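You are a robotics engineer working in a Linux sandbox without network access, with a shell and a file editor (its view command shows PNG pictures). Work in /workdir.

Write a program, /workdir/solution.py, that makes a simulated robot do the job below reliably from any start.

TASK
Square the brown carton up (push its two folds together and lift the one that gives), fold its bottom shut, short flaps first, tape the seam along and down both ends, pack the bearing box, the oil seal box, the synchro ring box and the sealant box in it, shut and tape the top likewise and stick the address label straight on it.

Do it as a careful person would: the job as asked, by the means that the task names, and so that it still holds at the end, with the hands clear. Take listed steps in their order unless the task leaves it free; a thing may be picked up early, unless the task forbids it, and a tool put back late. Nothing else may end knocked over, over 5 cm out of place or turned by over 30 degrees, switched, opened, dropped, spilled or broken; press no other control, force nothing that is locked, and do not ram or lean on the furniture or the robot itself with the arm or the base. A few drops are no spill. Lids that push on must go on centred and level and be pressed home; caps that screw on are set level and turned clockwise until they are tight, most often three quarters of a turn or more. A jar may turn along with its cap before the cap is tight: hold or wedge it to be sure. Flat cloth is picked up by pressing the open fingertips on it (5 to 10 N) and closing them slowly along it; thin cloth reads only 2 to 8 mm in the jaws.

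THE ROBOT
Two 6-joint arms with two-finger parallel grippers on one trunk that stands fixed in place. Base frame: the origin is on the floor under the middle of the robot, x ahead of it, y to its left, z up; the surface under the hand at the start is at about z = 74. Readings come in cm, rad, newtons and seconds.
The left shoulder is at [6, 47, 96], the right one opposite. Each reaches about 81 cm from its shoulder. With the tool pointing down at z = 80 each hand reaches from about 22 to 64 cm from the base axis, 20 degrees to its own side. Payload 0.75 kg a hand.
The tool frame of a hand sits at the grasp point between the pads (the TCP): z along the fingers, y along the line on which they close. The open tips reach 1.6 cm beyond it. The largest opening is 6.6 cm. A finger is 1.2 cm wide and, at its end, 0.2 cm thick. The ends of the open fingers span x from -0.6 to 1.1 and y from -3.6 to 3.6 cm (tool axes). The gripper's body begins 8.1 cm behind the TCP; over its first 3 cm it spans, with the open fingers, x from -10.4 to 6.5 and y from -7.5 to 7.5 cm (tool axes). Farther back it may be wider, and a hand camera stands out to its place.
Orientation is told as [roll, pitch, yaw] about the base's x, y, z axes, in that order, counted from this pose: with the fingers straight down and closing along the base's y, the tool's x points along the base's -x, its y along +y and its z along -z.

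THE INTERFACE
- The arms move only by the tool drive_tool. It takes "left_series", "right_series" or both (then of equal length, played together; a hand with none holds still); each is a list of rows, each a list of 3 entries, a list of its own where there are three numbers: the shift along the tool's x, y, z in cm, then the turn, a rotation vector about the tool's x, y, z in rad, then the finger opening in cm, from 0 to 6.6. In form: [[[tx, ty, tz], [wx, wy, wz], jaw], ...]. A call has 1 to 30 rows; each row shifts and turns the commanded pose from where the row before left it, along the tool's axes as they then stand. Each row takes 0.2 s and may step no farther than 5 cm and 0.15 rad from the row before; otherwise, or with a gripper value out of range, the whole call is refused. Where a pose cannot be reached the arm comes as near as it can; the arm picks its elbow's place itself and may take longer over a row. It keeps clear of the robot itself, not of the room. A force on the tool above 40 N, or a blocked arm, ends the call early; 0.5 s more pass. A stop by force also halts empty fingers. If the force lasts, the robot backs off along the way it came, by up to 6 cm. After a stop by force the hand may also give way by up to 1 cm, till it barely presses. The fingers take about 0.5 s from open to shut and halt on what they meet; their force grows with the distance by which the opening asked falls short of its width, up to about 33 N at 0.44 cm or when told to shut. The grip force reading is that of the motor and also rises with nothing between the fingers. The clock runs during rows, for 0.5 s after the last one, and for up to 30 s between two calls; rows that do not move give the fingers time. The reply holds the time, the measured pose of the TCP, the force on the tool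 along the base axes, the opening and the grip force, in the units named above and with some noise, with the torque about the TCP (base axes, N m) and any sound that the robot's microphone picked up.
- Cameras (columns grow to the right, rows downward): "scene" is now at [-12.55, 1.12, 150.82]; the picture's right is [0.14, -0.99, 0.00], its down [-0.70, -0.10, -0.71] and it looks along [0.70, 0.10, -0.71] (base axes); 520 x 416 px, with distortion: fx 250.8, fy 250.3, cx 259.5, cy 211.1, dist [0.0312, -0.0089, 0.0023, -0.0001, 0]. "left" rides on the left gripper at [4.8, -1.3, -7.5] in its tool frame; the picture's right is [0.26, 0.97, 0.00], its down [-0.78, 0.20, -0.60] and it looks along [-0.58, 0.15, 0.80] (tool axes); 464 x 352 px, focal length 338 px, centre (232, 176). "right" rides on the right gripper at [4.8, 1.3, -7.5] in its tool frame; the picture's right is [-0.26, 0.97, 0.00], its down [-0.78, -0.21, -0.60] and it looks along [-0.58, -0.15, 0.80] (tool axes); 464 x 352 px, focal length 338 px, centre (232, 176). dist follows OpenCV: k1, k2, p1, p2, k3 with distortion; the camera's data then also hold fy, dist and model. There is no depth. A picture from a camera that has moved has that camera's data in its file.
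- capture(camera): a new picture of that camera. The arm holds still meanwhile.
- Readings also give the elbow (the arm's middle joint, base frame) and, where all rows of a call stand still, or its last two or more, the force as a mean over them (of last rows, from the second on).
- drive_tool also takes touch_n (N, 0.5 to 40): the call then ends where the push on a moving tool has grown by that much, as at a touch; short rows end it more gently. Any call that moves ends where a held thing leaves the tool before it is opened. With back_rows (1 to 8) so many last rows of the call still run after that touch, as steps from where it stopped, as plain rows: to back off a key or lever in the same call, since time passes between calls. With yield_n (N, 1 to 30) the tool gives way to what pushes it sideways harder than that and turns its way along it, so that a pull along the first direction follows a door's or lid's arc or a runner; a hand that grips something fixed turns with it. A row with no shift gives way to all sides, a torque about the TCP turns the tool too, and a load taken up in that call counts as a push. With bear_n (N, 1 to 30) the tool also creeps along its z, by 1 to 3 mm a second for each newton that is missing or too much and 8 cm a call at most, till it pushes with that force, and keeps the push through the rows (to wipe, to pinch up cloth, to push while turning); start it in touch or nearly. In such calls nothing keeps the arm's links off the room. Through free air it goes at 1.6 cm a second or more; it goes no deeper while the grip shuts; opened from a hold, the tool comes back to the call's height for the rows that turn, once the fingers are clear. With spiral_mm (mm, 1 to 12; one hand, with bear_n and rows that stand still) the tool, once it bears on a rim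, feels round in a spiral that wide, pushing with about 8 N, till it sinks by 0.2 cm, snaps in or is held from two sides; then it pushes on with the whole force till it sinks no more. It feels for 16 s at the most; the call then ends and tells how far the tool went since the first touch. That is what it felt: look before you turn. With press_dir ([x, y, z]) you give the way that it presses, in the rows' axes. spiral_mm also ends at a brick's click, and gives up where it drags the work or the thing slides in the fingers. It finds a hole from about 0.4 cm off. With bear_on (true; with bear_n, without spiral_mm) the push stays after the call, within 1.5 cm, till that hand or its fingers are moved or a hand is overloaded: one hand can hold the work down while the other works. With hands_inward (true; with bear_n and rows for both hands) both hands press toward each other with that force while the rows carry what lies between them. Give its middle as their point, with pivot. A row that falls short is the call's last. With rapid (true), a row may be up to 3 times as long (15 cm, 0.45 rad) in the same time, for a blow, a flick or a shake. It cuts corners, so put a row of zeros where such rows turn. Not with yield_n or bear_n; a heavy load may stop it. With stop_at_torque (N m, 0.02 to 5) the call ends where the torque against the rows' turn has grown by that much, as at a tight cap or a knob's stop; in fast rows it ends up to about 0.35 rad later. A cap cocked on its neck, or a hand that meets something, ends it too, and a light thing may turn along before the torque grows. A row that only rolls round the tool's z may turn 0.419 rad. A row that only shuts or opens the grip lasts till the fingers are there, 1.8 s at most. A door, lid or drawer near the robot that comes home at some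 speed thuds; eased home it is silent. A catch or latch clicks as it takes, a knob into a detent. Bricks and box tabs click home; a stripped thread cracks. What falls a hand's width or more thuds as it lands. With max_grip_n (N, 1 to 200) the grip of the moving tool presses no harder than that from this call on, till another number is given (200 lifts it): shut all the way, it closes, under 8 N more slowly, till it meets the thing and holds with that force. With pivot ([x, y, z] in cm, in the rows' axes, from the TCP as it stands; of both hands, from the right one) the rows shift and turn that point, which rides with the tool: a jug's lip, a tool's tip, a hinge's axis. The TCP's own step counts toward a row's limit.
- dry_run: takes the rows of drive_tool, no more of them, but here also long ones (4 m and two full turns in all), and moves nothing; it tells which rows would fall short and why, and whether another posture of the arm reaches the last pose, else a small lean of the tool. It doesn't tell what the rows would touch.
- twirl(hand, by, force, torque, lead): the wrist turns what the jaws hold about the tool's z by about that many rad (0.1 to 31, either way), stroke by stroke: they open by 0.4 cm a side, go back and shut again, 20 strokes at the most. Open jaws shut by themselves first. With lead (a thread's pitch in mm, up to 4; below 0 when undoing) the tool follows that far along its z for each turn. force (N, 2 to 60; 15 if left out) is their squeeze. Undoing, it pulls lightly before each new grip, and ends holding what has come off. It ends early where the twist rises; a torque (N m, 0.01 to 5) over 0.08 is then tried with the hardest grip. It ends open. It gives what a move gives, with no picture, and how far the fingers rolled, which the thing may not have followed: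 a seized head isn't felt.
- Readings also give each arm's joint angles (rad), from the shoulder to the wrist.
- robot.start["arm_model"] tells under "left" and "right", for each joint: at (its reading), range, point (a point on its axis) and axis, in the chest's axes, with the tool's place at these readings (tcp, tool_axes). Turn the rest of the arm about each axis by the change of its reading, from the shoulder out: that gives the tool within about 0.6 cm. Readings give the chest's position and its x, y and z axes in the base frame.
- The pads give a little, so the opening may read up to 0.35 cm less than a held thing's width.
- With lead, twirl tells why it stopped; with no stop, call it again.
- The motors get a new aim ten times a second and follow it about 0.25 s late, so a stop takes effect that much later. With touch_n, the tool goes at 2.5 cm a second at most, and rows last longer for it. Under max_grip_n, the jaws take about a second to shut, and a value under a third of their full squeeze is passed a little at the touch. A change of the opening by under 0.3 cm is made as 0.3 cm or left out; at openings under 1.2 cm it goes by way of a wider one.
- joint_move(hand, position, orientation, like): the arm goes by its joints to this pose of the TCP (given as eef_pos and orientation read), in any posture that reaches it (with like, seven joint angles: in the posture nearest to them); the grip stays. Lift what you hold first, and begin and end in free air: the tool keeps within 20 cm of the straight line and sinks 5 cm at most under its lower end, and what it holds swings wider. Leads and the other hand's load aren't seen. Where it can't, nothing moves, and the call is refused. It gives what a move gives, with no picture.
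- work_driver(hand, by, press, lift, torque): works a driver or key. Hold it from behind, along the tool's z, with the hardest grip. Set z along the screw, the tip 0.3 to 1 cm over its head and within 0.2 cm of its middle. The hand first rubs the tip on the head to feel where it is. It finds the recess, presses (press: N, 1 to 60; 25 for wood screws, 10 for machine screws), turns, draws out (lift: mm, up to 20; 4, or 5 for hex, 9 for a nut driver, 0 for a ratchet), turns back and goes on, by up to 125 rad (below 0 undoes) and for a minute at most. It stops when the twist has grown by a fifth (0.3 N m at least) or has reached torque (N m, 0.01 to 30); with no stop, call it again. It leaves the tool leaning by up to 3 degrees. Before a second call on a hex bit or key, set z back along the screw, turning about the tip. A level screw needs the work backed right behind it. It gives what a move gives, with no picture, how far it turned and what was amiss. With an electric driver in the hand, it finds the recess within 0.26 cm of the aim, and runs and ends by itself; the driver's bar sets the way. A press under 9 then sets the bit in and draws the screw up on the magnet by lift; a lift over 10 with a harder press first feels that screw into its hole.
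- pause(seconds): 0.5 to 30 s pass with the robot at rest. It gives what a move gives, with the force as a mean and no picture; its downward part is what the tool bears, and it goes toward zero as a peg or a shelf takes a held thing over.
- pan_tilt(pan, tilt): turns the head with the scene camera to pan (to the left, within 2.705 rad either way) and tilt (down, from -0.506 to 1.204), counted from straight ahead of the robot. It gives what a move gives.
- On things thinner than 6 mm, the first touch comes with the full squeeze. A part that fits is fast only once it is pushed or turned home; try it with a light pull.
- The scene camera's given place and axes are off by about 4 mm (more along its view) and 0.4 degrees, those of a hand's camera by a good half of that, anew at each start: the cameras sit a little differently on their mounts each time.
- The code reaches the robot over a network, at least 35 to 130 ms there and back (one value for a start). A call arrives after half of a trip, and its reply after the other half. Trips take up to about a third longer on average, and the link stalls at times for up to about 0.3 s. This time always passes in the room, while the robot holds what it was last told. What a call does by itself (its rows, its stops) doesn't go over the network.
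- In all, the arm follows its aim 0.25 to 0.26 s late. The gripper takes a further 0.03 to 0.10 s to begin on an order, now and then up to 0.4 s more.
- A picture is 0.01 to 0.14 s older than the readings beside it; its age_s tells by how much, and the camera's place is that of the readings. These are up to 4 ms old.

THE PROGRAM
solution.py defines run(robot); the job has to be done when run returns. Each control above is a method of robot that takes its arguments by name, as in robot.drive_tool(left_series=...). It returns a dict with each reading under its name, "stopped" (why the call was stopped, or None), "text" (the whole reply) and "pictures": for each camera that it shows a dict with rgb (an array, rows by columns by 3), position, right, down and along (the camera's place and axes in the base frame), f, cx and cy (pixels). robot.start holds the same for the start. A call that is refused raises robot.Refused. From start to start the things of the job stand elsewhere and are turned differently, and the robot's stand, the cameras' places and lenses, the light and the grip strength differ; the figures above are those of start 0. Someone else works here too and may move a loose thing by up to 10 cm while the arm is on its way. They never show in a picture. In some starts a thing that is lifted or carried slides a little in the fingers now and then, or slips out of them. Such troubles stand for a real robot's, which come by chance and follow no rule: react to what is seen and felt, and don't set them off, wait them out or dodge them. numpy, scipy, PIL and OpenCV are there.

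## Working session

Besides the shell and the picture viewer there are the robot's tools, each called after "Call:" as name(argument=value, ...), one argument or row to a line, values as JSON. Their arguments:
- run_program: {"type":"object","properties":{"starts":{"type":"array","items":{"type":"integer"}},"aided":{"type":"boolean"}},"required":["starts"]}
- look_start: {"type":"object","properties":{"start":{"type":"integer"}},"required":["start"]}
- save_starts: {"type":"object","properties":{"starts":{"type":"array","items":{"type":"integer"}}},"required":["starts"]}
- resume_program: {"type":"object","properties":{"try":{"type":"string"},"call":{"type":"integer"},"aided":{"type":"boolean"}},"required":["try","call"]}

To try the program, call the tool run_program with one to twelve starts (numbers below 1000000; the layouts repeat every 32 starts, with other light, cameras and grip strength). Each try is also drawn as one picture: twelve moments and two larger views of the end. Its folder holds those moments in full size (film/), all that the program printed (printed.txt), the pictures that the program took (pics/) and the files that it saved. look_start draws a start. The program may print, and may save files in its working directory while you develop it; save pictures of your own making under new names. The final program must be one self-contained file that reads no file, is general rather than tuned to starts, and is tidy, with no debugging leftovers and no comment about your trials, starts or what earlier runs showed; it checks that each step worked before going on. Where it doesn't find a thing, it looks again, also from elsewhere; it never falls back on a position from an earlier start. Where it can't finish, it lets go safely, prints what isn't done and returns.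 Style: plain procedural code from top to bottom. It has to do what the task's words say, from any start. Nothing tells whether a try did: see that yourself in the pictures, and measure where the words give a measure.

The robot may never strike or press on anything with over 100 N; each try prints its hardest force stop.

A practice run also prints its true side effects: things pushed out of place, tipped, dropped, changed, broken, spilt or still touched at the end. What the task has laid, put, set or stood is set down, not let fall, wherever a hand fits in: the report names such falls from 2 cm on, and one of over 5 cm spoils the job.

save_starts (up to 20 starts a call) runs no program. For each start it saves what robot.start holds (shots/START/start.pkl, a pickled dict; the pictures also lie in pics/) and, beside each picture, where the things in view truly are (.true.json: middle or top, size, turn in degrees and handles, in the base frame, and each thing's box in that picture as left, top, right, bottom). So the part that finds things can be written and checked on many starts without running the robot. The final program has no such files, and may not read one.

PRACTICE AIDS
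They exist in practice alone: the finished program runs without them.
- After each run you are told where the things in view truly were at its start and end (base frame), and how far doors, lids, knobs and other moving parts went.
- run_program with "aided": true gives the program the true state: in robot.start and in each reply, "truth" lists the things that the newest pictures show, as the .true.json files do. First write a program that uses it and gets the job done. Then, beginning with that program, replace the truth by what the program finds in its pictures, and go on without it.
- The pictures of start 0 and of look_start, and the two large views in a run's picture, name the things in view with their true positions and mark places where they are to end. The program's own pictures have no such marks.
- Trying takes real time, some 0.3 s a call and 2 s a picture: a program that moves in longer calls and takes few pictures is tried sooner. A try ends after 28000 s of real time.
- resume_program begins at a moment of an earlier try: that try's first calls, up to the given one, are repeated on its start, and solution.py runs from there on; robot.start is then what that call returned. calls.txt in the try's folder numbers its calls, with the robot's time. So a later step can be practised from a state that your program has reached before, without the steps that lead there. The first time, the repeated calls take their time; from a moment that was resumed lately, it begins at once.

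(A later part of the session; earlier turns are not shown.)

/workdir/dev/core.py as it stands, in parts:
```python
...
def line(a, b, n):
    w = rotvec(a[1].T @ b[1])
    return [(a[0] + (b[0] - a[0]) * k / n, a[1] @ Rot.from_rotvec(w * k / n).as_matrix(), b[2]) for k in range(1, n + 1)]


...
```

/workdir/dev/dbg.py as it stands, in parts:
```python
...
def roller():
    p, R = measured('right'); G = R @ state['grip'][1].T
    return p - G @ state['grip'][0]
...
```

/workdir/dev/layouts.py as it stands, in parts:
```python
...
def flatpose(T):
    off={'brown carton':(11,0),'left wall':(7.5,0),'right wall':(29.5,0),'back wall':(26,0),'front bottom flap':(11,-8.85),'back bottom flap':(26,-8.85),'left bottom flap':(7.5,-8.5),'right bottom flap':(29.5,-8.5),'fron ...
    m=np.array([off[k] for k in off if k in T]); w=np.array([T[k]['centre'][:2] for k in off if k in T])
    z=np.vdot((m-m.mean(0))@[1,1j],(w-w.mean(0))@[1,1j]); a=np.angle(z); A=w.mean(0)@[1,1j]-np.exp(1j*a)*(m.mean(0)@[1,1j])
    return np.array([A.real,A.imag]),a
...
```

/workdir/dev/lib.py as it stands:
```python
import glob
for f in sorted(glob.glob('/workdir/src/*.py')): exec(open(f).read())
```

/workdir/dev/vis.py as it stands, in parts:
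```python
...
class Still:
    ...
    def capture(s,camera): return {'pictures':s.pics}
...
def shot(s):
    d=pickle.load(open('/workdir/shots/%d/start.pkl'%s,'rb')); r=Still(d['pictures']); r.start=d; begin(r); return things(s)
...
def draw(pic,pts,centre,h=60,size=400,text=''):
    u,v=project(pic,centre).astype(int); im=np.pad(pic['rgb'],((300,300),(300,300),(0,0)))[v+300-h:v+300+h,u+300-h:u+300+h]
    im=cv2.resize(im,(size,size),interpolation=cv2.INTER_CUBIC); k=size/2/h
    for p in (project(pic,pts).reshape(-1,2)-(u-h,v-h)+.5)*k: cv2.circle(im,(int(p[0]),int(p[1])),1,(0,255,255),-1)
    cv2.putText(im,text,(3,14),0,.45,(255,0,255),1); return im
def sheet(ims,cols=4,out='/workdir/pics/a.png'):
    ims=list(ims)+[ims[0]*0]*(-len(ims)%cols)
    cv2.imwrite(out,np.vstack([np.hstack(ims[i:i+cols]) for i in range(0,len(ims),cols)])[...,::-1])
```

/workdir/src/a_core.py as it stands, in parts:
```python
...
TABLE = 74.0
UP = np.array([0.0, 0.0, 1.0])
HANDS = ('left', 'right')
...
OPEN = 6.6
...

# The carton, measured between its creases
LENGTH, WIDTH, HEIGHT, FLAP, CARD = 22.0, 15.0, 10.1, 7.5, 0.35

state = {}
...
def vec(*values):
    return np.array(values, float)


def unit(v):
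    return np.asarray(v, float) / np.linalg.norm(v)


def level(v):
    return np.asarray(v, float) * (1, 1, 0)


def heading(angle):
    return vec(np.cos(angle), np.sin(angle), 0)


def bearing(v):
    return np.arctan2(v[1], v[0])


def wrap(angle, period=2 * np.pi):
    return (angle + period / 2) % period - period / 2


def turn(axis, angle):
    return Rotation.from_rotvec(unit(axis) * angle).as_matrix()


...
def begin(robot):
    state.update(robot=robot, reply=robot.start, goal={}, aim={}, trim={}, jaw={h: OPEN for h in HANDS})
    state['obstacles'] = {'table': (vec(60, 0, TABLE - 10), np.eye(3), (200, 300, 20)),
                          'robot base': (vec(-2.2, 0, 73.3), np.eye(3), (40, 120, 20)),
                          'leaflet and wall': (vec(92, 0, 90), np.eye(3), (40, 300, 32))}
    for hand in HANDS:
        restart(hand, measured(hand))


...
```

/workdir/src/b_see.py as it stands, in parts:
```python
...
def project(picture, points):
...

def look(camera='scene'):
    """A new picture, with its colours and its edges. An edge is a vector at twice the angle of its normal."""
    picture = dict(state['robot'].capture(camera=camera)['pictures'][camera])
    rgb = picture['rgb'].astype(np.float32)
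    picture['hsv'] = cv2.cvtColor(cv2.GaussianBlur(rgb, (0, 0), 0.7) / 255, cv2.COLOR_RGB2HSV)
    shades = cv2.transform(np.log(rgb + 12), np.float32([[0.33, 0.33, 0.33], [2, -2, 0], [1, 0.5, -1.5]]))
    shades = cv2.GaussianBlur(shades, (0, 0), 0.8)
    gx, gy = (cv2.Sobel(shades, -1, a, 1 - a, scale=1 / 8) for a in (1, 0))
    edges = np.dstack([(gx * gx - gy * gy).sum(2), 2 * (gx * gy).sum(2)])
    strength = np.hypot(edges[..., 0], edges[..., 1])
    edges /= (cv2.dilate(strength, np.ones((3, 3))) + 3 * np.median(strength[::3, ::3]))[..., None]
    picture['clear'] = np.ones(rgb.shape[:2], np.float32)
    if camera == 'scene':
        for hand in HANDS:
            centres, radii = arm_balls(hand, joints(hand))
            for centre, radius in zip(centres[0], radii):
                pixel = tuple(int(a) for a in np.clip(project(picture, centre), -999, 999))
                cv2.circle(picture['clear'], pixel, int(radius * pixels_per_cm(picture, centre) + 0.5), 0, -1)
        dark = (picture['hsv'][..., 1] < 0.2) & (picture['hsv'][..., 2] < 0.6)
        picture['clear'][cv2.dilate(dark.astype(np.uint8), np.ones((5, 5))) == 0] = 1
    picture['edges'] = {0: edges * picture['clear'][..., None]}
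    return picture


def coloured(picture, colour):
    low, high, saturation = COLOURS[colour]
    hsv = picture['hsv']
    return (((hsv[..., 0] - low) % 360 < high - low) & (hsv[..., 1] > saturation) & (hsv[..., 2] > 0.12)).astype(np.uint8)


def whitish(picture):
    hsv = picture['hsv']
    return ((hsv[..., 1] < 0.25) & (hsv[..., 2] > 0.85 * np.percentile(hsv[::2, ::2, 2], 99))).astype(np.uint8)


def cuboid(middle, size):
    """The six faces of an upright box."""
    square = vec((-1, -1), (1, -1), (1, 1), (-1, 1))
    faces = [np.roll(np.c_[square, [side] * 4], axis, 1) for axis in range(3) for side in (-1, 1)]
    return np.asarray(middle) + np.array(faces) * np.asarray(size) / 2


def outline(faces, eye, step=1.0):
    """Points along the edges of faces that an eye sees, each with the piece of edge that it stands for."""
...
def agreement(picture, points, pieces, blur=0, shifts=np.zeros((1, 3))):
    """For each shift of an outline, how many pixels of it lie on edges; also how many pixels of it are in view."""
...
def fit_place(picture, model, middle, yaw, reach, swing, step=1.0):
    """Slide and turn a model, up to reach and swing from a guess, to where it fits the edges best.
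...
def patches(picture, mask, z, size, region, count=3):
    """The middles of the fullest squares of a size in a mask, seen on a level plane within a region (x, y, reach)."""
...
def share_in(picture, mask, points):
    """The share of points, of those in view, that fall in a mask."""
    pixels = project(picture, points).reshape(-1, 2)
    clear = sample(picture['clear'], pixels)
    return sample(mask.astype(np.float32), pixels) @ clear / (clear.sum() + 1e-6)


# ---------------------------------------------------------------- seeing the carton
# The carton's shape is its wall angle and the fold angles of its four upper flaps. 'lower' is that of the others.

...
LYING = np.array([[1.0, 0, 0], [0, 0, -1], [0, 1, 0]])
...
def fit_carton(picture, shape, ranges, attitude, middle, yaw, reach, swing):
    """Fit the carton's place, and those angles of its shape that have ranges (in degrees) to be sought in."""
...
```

View /workdir/pics/a.png

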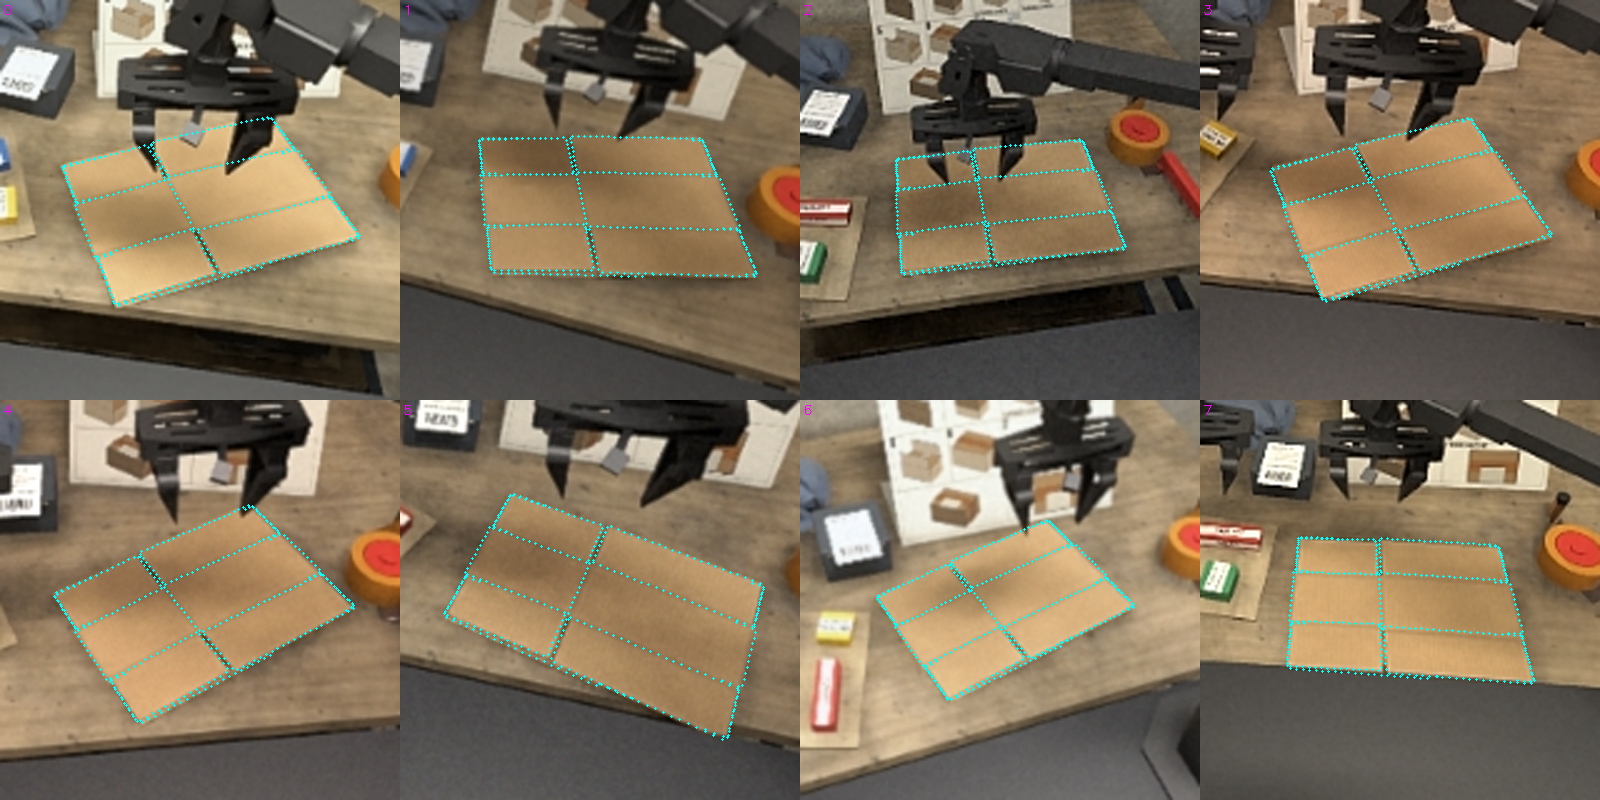

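```bash
cd /workdir; cat > /tmp/v3.py <<'E'
exec(open('/workdir/dev/vis.py').read())
xs,ys=np.arange(30,-20,-.1),np.arange(80,-80,-.1)
grid=np.stack(np.broadcast_arrays(xs[:,None],ys[None,:],83.3),-1); acc=0;n=0;one=None
for s in range(32):
    T=shot(s); pic=look(); uv=project(pic,grid).astype(np.float32)
    im=cv2.remap(np.log(pic['rgb'].mean(2).astype(np.float32)+10),uv,None,cv2.INTER_CUBIC); ok=cv2.remap(np.ones((416,520),np.float32),uv,None,cv2.INTER_LINEAR)>.99
    im=im-np.median(im[150:250,500:1100]); acc=acc+im*ok; n=n+ok
    if s==7: one=im*ok
im=np.vstack([acc/np.maximum(n,1),one]); im=np.clip(128+im*150,0,255).astype(np.uint8); im=np.dstack([im]*3)
for y in range(-70,80,10): cv2.putText(im,str(y),(int((80-y)*10),12),0,.4,(255,0,255)); cv2.line(im,(int((80-y)*10),0),(int((80-y)*10),25),(255,0,255))
for x in range(-10,30,10): cv2.putText(im,str(x),(0,int((30-x)*10)),0,.4,(255,0,255)); cv2.line(im,(0,int((30-x)*10)),(30,int((30-x)*10)),(255,0,255))
cv2.imwrite('pics/a.png',im)
E
python3 /tmp/v3.py
```

```text
(no output)
```

View /workdir/pics/a.png

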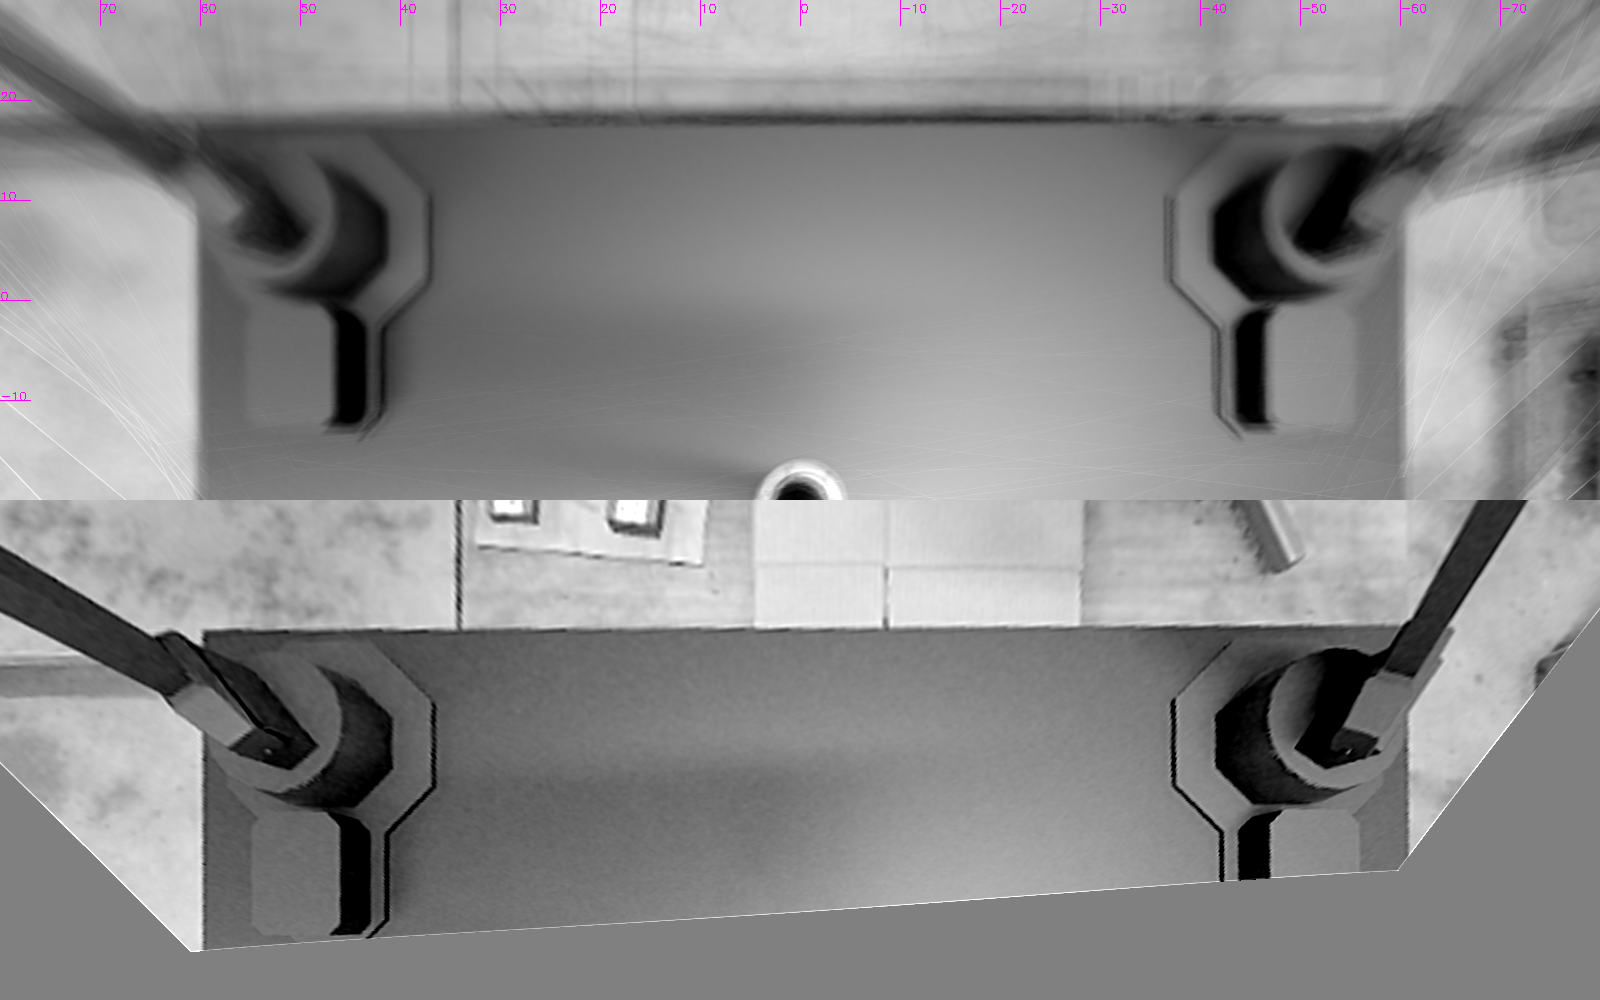

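```bash
cd /workdir; cat > /tmp/v4.py <<'E'
exec(open('/workdir/dev/vis.py').read())
segs=[((17.5,y),(17.5,y+12)) for y in (0,12,24,36)]+[((-8,60),(6,60)),((2.5,37),(9.5,37)),((10.7,37.6),(15.3,42.2)),((1.3,37.6),(-2.3,41.2)),((3.7,41.3),(8.3,41.3)),((9,41.7),(12,44.7)),((3,41.7),(0.8,43.9)),((-10,41.9),(-3.5,41.9))]
segs=[np.c_[np.array(s,float)*(1,sg),[83.3]*2] for sg in (1,-1) for s in segs]
O=[];Sc=[]
for s in range(32):
    T=shot(s); pic=look(); pic['edges']={0:pic['edges'][0]}; row=[];sc=[]
    for p,q in segs:
        pts=np.linspace(p,q,12); n=np.cross(UP,unit(q-p)); offs=np.arange(-1.5,1.5,.05)
        on,iv=agreement(pic,pts,np.tile((q-p)/12,(12,1)),1.0,offs[:,None]*n)
        L=np.linalg.norm(np.diff(project(pic,[p,q]),axis=0))
        row.append(offs[on.argmax()] if iv>.8*L else np.nan); sc.append(on.max()/L)
    O.append(row);Sc.append(sc)
O=np.array(O);Sc=np.array(Sc)
for i,(p,q) in enumerate(segs): print(p[:2],q[:2],np.cross(UP,unit(q-p))[:2],'n',np.isfinite(O[:,i]).sum(),'mean %.2f med %.2f sd %.2f score %.2f'%(np.nanmean(O[:,i]),np.nanmedian(O[:,i]),np.nanstd(O[:,i]),np.median(Sc[:,i])))
print(O[:10,:12])
E
python3 /tmp/v4.py
```

```text
[17.5  0. ] [17.5 12. ] [-1.  0.] n 32 mean -0.83 med -0.95 sd 0.51 score 0.63
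[17.5 12. ] [17.5 24. ] [-1.  0.] n 32 mean -0.86 med -1.00 sd 0.52 score 0.60
[17.5 24. ] [17.5 36. ] [-1.  0.] n 32 mean -0.68 med -0.75 sd 0.61 score 0.60
[17.5 36. ] [17.5 48. ] [-1.  0.] n 32 mean -0.67 med -0.80 sd 0.65 score 0.64
[-8. 60.] [ 6. 60.] [0. 1.] n 21 mean 0.33 med 0.30 sd 0.50 score 0.56
[ 2.5 37. ] [ 9.5 37. ] [0. 1.] n 32 mean 0.29 med 0.25 sd 0.36 score 0.48
[10.7 37.6] [15.3 42.2] [-0.71  0.71] n 32 mean -0.08 med -0.07 sd 0.39 score 0.40
[ 1.3 37.6] [-2.3 41.2] [-0.71 -0.71] n 29 mean -0.35 med -0.30 sd 0.46 score 0.48
[ 3.7 41.3] [ 8.3 41.3] [0. 1.] n 32 mean -0.05 med -0.10 sd 0.37 score 0.53
[ 9.  41.7] [12.  44.7] [-0.71  0.71] n 32 mean -0.28 med -0.27 sd 0.38 score 0.51
[ 3.  41.7] [ 0.8 43.9] [-0.71 -0.71] n 30 mean -0.15 med -0.10 sd 0.48 score 0.55
[-10.   41.9] [-3.5 41.9] [0. 1.] n 25 mean 0.91 med 1.10 sd 0.58 score 0.51
[17.5 -0. ] [ 17.5 -12. ] [1. 0.] n 32 mean 0.72 med 0.83 sd 0.48 score 0.63
[ 17.5 -12. ] [ 17.5 -24. ] [1. 0.] n 32 mean 0.72 med 0.75 sd 0.48 score 0.63
[ 17.5 -24. ] [ 17.5 -36. ] [1. 0.] n 32 mean 0.75 med 0.83 sd 0.50 score 0.57
[ 17.5 -36. ] [ 17.5 -48. ] [1. 0.] n 32 mean 0.98 med 1.18 sd 0.51 score 0.52
[ -8. -60.] [  6. -60.] [0. 1.] n 14 mean -0.38 med -0.45 sd 0.46 score 0.34
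[  2.5 -37. ] [  9.5 -37. ] [0. 1.] n 30 mean -0.22 med -0.22 sd 0.41 score 0.49
[ 10.7 -37.6] [ 15.3 -42.2] [0.71 0.71] n 32 mean 0.10 med 0.08 sd 0.39 score 0.36
[  1.3 -37.6] [ -2.3 -41.2] [ 0.71 -0.71] n 27 mean 0.19 med 0.20 sd 0.45 score 0.49
[  3.7 -41.3] [  8.3 -41.3] [0. 1.] n 30 mean 0.04 med 0.05 sd 0.42 score 0.55
[  9.  -41.7] [ 12.  -44.7] [0.71 0.71] n 31 mean 0.27 med 0.30 sd 0.41 score 0.52
[  3.  -41.7] [  0.8 -43.9] [ 0.71 -0.71] n 27 mean 0.17 med 0.15 sd 0.41 score 0.58
[-10.  -41.9] [ -3.5 -41.9] [0. 1.] n 20 mean -0.84 med -1.07 sd 0.64 score 0.50
[[-0.3  -0.3  -0.2  -0.3   0.5   0.2  -0.05 -0.05 -0.1  -0.15  0.05  1.45]
 [-0.95 -0.9  -1.5  -1.05  0.2   0.1  -0.3  -0.35 -0.2  -0.5  -0.15  1.4 ]
 [ 0.15  0.3   0.35  0.3    nan  0.15  0.3    nan -0.2   0.05  0.4    nan]
 [-1.3  -0.35  0.    0.05  0.7   0.6   0.6  -0.15  0.25  0.35  0.    0.35]
 [-1.2  -1.05 -1.15 -1.4    nan  0.6  -0.3  -1.05  0.3  -0.45 -0.85   nan]
 [-0.5  -0.55 -0.6  -0.75  0.6   0.5   0.05 -0.55  0.15 -0.15 -0.4   0.35]
 [-0.25 -0.3  -0.35 -0.3    nan  0.2  -0.05 -0.2  -0.1  -0.25  0.   -0.3 ]
 [ 0.3   0.3   0.4   0.4  -0.2  -0.05  0.1   0.45 -0.5  -0.1   0.6   1.1 ]
 [-0.3  -0.25 -0.2  -0.2    nan  0.55  0.35 -0.25  0.25  0.2  -0.1   0.4 ]
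 [-0.8  -0.1  -0.1  -0.1    nan  0.1  -0.1    nan -0.25 -0.3    nan   nan]]
```

```bash
cd /workdir; python3 - <<'E'
s=open('src/b_see.py').read()
s=s.replace('''def look(camera='scene'):
    """A new picture, with its colours and its edges. An edge is a vector at twice the angle of its normal."""
    picture = dict(state['robot'].capture(camera=camera)['pictures'][camera])
''','''def remounted(picture, error):
    """The picture's data with its camera shifted and turned by a small error, given in the camera's axes."""
    axes = np.array([picture[k] for k in ('right', 'down', 'along')])
    right, down, along = Rotation.from_rotvec(error[3:]).as_matrix().T @ axes
    return dict(picture, position=picture['position'] + error[:3] @ axes, right=right, down=down, along=along)


def look(camera='scene'):
    """A new picture, with its colours and its edges. An edge is a vector at twice the angle of its normal."""
    picture = state['robot'].capture(camera=camera)['pictures'][camera]
    picture = remounted(picture, state['camera error'] * (camera == 'scene'))
''')
s=s.replace('''# ---------------------------------------------------------------- seeing the carton
''','''def calibrate():
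    """Find how the scene camera sits on its mount from where it sees the feet of the robot's own arms."""
    state['camera error'] = np.zeros(6)
    picture = look()
    steps = np.arange(-1.8, 1.8, 0.07)
    shifts = np.stack(np.meshgrid(steps, steps, [0.0]), -1).reshape(-1, 3)
    feet, seen = [], []
    for side in (1, -1):
        ends = np.insert(ARM_FOOT.reshape(-1, 2, 2) * (1, side), 2, BASE_TOP, axis=2)
        points = np.concatenate([np.linspace(p, q, 10) for p, q in ends])
        on_edges, in_view = agreement(picture, points, np.repeat((ends[:, 1] - ends[:, 0]) / 10, 10, 0), 1.0, shifts)
        if in_view > 40 and on_edges.max() > 0.25 * in_view:
            feet.append(points.mean(0))
            seen.append(project(picture, feet[-1] + shifts[on_edges.argmax()]))
    if feet:
        spread = vec(0.2, 0.2, 0.3, 0.004, 0.004, 0.004)
        state['camera error'] = optimize.least_squares(
            lambda error: np.r_[(project(remounted(picture, error), feet) - seen).ravel() / 0.35, error / spread],
            np.zeros(6), x_scale=spread).x


# ---------------------------------------------------------------- seeing the carton
''')
open('src/b_see.py','w').write(s)
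s=open('src/a_core.py').read()
s=s.replace('''
# The carton, measured''','''# Edges of the left arm's foot on the robot's base, as x, y of both ends
BASE_TOP = 83.3
ARM_FOOT = np.array([[2.5, 37.25, 9.5, 37.25], [10.75, 37.55, 15.35, 42.15], [1.5, 37.8, -2.1, 41.4],
                     [3.7, 41.25, 8.3, 41.25], [9.2, 41.5, 12.2, 44.5], [3.1, 41.8, 0.9, 44.0]])

# The carton, measured''')
s=s.replace('''jaw={h: OPEN for h in HANDS})
''','''jaw={h: OPEN for h in HANDS})
    state['camera error'] = np.zeros(6)
''')
open('src/a_core.py','w').write(s)
E
cat > src/b_things.py <<'E'


# ---------------------------------------------------------------- seeing the other things

# For each box: its colour and size, where it goes along the carton, and how high what it lies on there is
BOXES = {'bearing box': ('blue', (5.2, 5.2, 2.2), -6.3, 0.0),
         'oil seal box': ('yellow', (5.5, 5.5, 2.0), 0.0, 0.0),
         'synchro ring box': ('green', (5.6, 5.6, 3.0), 6.5, 0.0),
         'sealant box': ('red', (11.5, 3.4, 2.8), -3.0, 2.2)}
BOARD = (20.0, 26.0, 0.9)
LABEL_LENGTH, LABEL_WIDTH, FEEDER = 11.4, 7.6, (11.8, 12.0, 7.5)
# The tape gun's frame has its origin in the roller, x from the handle toward the roller and z along the roller.
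ROLLER_RADIUS, GUN_HALF_WIDTH = 1.2, 2.9
HANDLE = cuboid((-23.3, 3.3, 0), (12.35, 2.3, 3.2))
ROLL = vec(-10.7, 6.05, 0)


def rigid(faces, step=1.0):
    return lambda eye: outline(faces, eye, step)


def find_box(picture, name, region, floor=TABLE + BOARD[2]):
    """The middle of a box's top and its yaw, or None."""
    colour, size = BOXES[name][:2]
    mask, faces = coloured(picture, colour), cuboid(size[2] / 2 * UP, size)
    found = []
    for spot in patches(picture, mask, floor + size[2] / 2, 6.0, region):
        middle, yaw, share = fit_place(picture, rigid(faces), level(spot) + floor * UP, 0.0, 1.5,
                                       np.pi / (4 if size[0] == size[1] else 2), 0.5)
        inside, around = (middle + outline(cuboid(size[2] / 2 * UP, np.add(size, margin)), picture['position'] - middle)[0]
                          @ turn(UP, yaw).T for margin in (-0.8, 3.0))
        found.append((share + share_in(picture, mask, inside) - 2 * share_in(picture, mask, around), middle + size[2] * UP, yaw))
    best = max(found, key=lambda entry: entry[0], default=(0,))
    if DBGV: print(name, [(round(f[0],2), f[1][:2].round()) for f in found])
    return best[1:] if best[0] > 0.45 else None


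def find_board(picture, tops):
    """The board that the boxes lie on."""
    middle = level(np.median(tops, 0) + np.mean(tops, 0)) / 2 + TABLE * UP
    return fit_place(picture, rigid(cuboid(BOARD[2] / 2 * UP, BOARD)[-1:]), middle, 0.0, 4.0, np.pi / 2)[:2]


def circle(middle, radius, count=24):
    angles = np.linspace(0, 2 * np.pi, count, endpoint=False)
    ring = np.stack([np.cos(angles), np.sin(angles), 0 * angles], 1) * radius
    return middle + ring, np.cross(UP, ring) * 2 * np.pi / count


def find_gun(picture, region):
    """The roller's middle and the axes of the gun as it lies on the table, or None."""
    def model(eye):
        parts = (outline(HANDLE - ROLL, eye), circle(2.65 * UP, 5.35), circle(2.65 * UP, 3.6), circle(2.65 * UP - ROLL, 1.2, 8))
        return [np.concatenate(part) for part in zip(*parts)]

    red, orange = coloured(picture, 'red'), coloured(picture, 'orange')
    for hub in patches(picture, red, TABLE + 5.5, 7.0, region):
        if share_in(picture, orange, circle(hub, 4.5)[0]) > 0.5:
            middle, yaw, share = fit_place(picture, model, level(hub) + (TABLE + GUN_HALF_WIDTH) * UP, 0.0, 2.0, 0.9, 0.7)
            G = turn(UP, yaw)
            if DBGV: print('gun', share, share_in(picture, red, middle + (0.8 * HANDLE[-1] + 0.2 * HANDLE[-1].mean(0) - ROLL) @ G.T))
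            if share > 0.25:
                return middle - G @ ROLL, G
    return None


def find_label(picture, z, region, yaw=0.0):
    """The middle of the label, lying level at a height, and the direction of its length; or None."""
    white, face = whitish(picture), cuboid((0, 0, 0), (LABEL_LENGTH, LABEL_WIDTH, 0))[-1:]
    found = []
    for spot in patches(picture, white, z, 9.0, region, 5):
        middle, angle, share = fit_place(picture, rigid(face, 0.7), spot, yaw, 2.5, 0.7, 0.5)
        inside, around = (middle + outline(face * scale, picture['position'])[0] @ turn(UP, angle).T for scale in (0.85, 1.3))
        found.append((share + share_in(picture, white, inside) - 2 * share_in(picture, white, around), middle, heading(angle)))
    best = max(found, key=lambda entry: entry[0], default=(0,))
    if DBGV: print('label', [(round(f[0],2), f[1][:2].round()) for f in found])
    return best[1:] if best[0] > 0.7 else None
DBGV = False
E
cat > /tmp/v5.py <<'E'
exec(open('/workdir/dev/vis.py').read())
DBGV=len(sys.argv)>1
E={}; ims=[]
for s in ([int(a) for a in sys.argv[1:]] or range(32)):
    T=shot(s); calibrate(); pic=look(); t=time.process_time(); row={}
    shape=dict(walls=.035,lower=0,right=0,far=0,left=0,near=0); A,a=flatpose(T); mt=A+18.5*heading(a)[:2]
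    m,yaw,shape,sh=fit_carton(pic,shape,{},LYING,vec(*mt,74),a,3,0.1); row['carton']=np.r_[m[:2]-mt,np.degrees(yaw-a)]
    tops=[]
    for n in BOXES:
        r=find_box(pic,n,(45,15,30))
        if r: tops.append(r[0]); row[n]=np.r_[r[0][:2]-T[n]['centre'][:2],wrap(np.degrees(r[1])-T[n]['yaw'],90 if n[1]!='e' or n[0]=='b' else 180)]
        else: print(s,'no',n)
    b=find_board(pic,tops); n='order board'
    if n in T: row[n]=np.r_[b[0][:2]-T[n]['centre'][:2],wrap(np.degrees(b[1])-T[n]['yaw'],180)]
    g=find_gun(pic,(50,-48,28)); n='red tape gun'
    if not g: print(s,'no gun')
    elif n in T: row[n]=np.r_[(g[0]-g[1]@vec(14.15,-5.05,0))[:2]-T[n]['centre'][:2],np.degrees(bearing(g[1][:,0]))-T[n]['yaw']]
    l=find_label(pic,81.5,(63,8,25)); n='address label'
    if not l: print(s,'no label')
    elif n in T: row[n]=np.r_[l[0][:2]-T[n]['centre'][:2],wrap(np.degrees(bearing(l[1]))-T[n]['yaw']-90,180)]
    for k,v in row.items():
        E.setdefault(k,[]).append(v)
        if np.abs(v[:2]).max()>.9 or abs(v[2])>8: print(s,k,v)
    if g and len(ims)<8: ims.append(draw(pic,g[0]+np.r_[HANDLE.reshape(-1,3),circle(ROLL+2.65*UP,5.35)[0],circle(ROLL+2.65*UP,3.6)[0],circle(2.65*UP,1.2,8)[0]]@g[1].T,g[0]+g[1]@ROLL-3*heading(0),45))
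print('time',time.process_time()-t)
for k,v in E.items(): v=np.array(v); print(k,len(v),np.median(v,0),1.5*np.median(np.abs(v-np.median(v,0)),0),v.std(0))
sheet(ims)
E
OMP_NUM_THREADS=1 python3 /tmp/v5.py
```

```text
Traceback (most recent call last):
  File "/tmp/v5.py", line 13, in <module>
    b=find_board(pic,tops); n='order board'
  File "<string>", line 41, in find_board
TypeError: 'float' object is not subscriptable
```

View /workdir/pics/a.png

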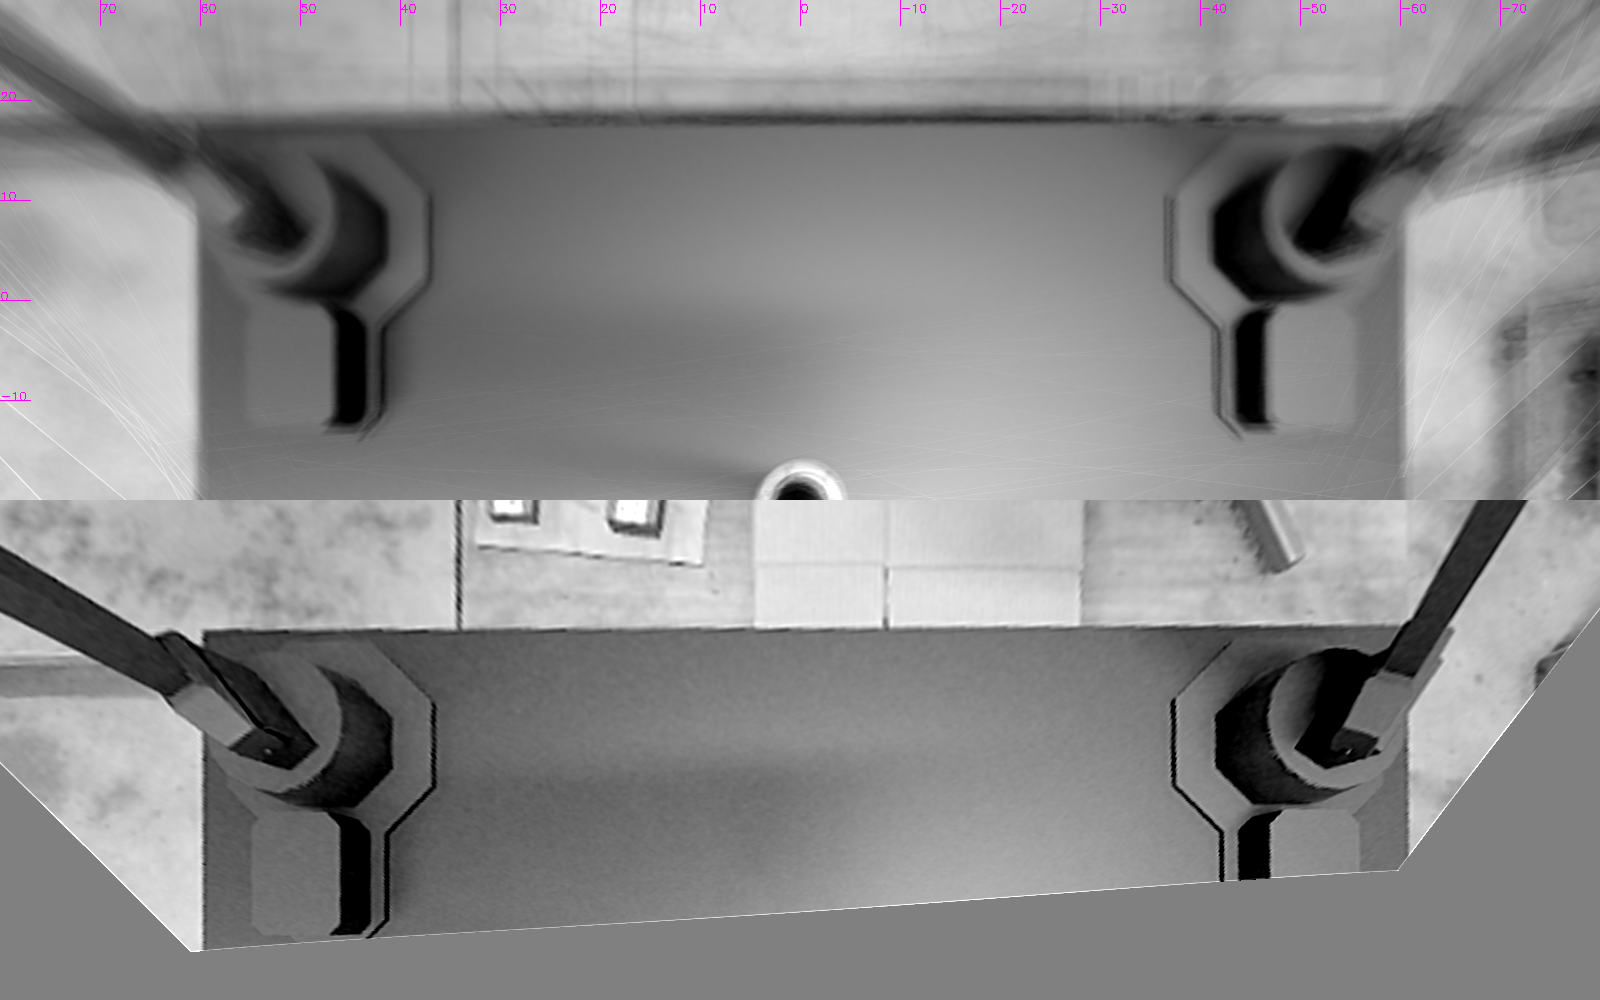

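```bash
cd /workdir; sed -i '/^BOARD = 0.9/d' src/f_pack.py; sed -i '/^ROLLER_RADIUS, GUN_HALF/d' src/e_tape.py; OMP_NUM_THREADS=1 python3 /tmp/v5.py
```

```text
Traceback (most recent call last):
  File "/tmp/v5.py", line 18, in <module>
    l=find_label(pic,81.5,(63,8,25)); n='address label'
  File "<string>", line 72, in find_label
  File "<string>", line 132, in fit_place
  File "<string>", line 19, in <lambda>
  File "<string>", line 92, in outline
numpy.linalg.LinAlgError: Singular matrix
```

View /workdir/pics/a.png

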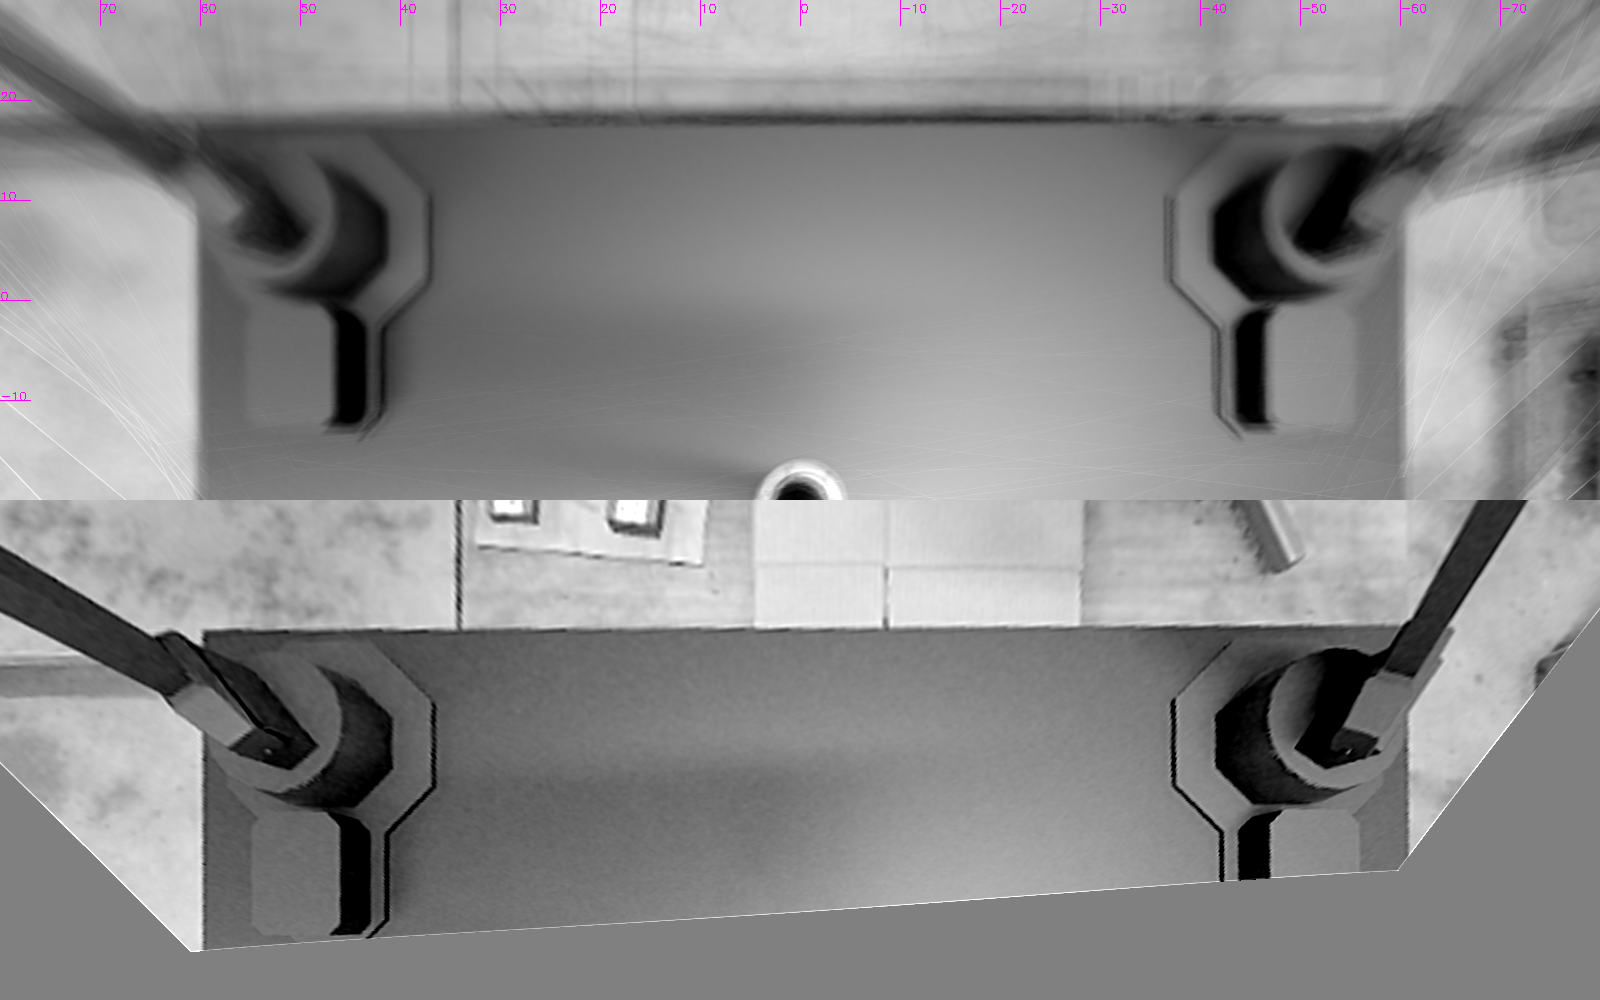

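```bash
cd /workdir; sed -i 's/for axis in range(3) for side in (-1, 1)\]/for axis in (1, 2, 0) for side in (-1, 1)]/; s/"""The six faces of an upright box."""/"""The six faces of an upright box, its top last."""/' src/b_see.py; OMP_NUM_THREADS=1 python3 /tmp/v5.py
```

```text
1 no bearing box
1 order board [ -2.22   6.48 -81.57]
3 address label [ -3.03 -18.4   -0.99]
5 no sealant box
6 oil seal box [-1.55  0.6   3.82]
7 sealant box [ 1.   -0.18 -1.2 ]
8 no oil seal box
8 sealant box [-2.7   0.37  6.64]
9 no label
9 order board [ 0.29  2.07 -0.73]
11 no gun
11 bearing box [-1.4  -0.05  4.61]
11 oil seal box [-1.18  0.05  4.46]
11 synchro ring box [-1.43  0.2   1.05]
11 sealant box [-1.35  0.27  0.19]
11 order board [ 0.3   3.33 -0.59]
12 no oil seal box
12 no label
12 sealant box [-2.63  0.12  5.64]
14 no oil seal box
14 no sealant box
15 no oil seal box
16 sealant box [-4.65  0.02  7.16]
17 sealant box [-0.9  -0.6   0.23]
18 no sealant box
18 no label
20 no oil seal box
20 no sealant box
21 bearing box [-1.08 -0.18  0.73]
21 oil seal box [-0.98 -0.1   1.75]
21 synchro ring box [-1.35  0.02  1.63]
21 sealant box [-1.63  0.27  5.94]
22 no bearing box
22 no oil seal box
22 no sealant box
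23 oil seal box [-1.38 -0.18 -4.7 ]
25 no oil seal box
25 no sealant box
26 sealant box [-2.85 -0.05  0.29]
28 no sealant box
28 oil seal box [-1.18 -0.68 -9.18]
29 no bearing box
29 sealant box [-1.68 -0.65  1.18]
31 sealant box [-1.2   0.37 -0.35]
time 1.0131822980000038
carton 32 [ 0.23 -0.05 -0.15] [0.17 0.08 0.19] [0.18 0.11 0.31]
bearing box 29 [0.05 0.02 0.61] [0.19 0.04 1.5 ] [0.4  0.14 1.83]
oil seal box 25 [ 0.05 -0.   -0.3 ] [0.37 0.15 2.81] [0.64 0.26 3.07]
synchro ring box 32 [-0.06  0.02  0.5 ] [0.23 0.08 2.17] [0.36 0.09 1.78]
sealant box 25 [0.15 0.1  0.19] [0.64 0.26 0.92] [1.36 0.33 2.69]
order board 31 [ 0.14  0.06 -0.15] [0.11 0.08 0.62] [ 0.43  1.29 14.41]
address label 29 [-0.1   0.02  0.23] [0.22 0.08 0.67] [0.59 3.36 0.61]
red tape gun 3 [ 0.14  0.18 -0.03] [0.05 0.15 0.6 ] [0.04 0.1  0.38]
```

```bash
cd /workdir; cat > /tmp/v6.py <<'E'
exec(open('/workdir/dev/vis.py').read())
DBGV=True; ims=[]
for s in (1,5,8,14,20,22,25,11,21,3,16,29):
    T=shot(s); calibrate(); pic=look(); pts=[]; print('--',s)
    for n in BOXES:
        r=find_box(pic,n,(45,15,30))
        if r: pts.append(r[0]+outline(cuboid(-BOXES[n][1][2]/2*UP,BOXES[n][1]),(pic['position']-r[0])@turn(UP,r[1]))[0]@turn(UP,r[1]).T)
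    ims.append(draw(pic,np.concatenate(pts),vec(*T['sealant box']['centre'])/2+vec(*T['bearing box']['centre'])/2,50,text=str(s)))
sheet(ims)
E
python3 /tmp/v6.py | cut -c1-150 | sed 's/np.float64//g; s/array//g'
```

```text
-- 1
bearing box []
oil seal box [((1.09), ([33., 20.]))]
synchro ring box [((0.81), ([44., 32.]))]
sealant box [((0.45), ([35., 33.]))]
-- 5
bearing box [((0.72), ([44., 31.]))]
oil seal box [((0.91), ([52., 26.]))]
synchro ring box [((0.99), ([37., 19.]))]
sealant box [((0.26), ([46., 14.]))]
-- 8
bearing box [((0.6), ([43., 17.]))]
oil seal box [((0.43), ([43., 27.]))]
synchro ring box [((0.64), ([57., 17.]))]
sealant box [((0.47), ([53., 27.]))]
-- 14
bearing box [((0.57), ([33., 14.]))]
oil seal box []
synchro ring box [((0.52), ([46., 15.]))]
sealant box [((0.32), ([41., 24.]))]
-- 20
bearing box [((0.49), ([32., 12.]))]
oil seal box []
synchro ring box [((0.58), ([46., 12.]))]
sealant box [((0.33), ([41., 21.]))]
-- 22
bearing box []
oil seal box [((0.35), ([34., 22.]))]
synchro ring box [((0.55), ([48., 12.]))]
sealant box [((0.43), ([44., 21.]))]
-- 25
bearing box [((0.51), ([34., 12.]))]
oil seal box [((0.44), ([34., 21.]))]
synchro ring box [((0.49), ([47., 12.]))]
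sealant box [((0.36), ([43., 21.]))]
-- 11
bearing box [((0.48), ([47., 30.]))]
oil seal box [((0.62), ([47., 20.]))]
synchro ring box [((0.56), ([33., 31.]))]
sealant box [((0.66), ([33., 21.]))]
-- 21
bearing box [((0.45), ([51., 25.]))]
oil seal box [((0.53), ([51., 16.]))]
synchro ring box [((0.65), ([37., 24.]))]
sealant box [((0.69), ([37., 15.]))]
-- 3
bearing box [((0.62), ([52., 23.]))]
oil seal box [((0.85), ([48., 14.]))]
synchro ring box [((1.06), ([39., 29.]))]
sealant box [((0.95), ([36., 20.]))]
-- 16
bearing box [((0.64), ([33., 12.]))]
oil seal box [((0.78), ([34., 21.]))]
synchro ring box [((0.57), ([47., 11.]))]
sealant box [((0.49), ([42., 21.]))]
-- 29
bearing box []
oil seal box [((0.76), ([34., 24.]))]
synchro ring box [((0.6), ([50., 21.]))]
sealant box [((0.72), ([43., 29.]))]
```

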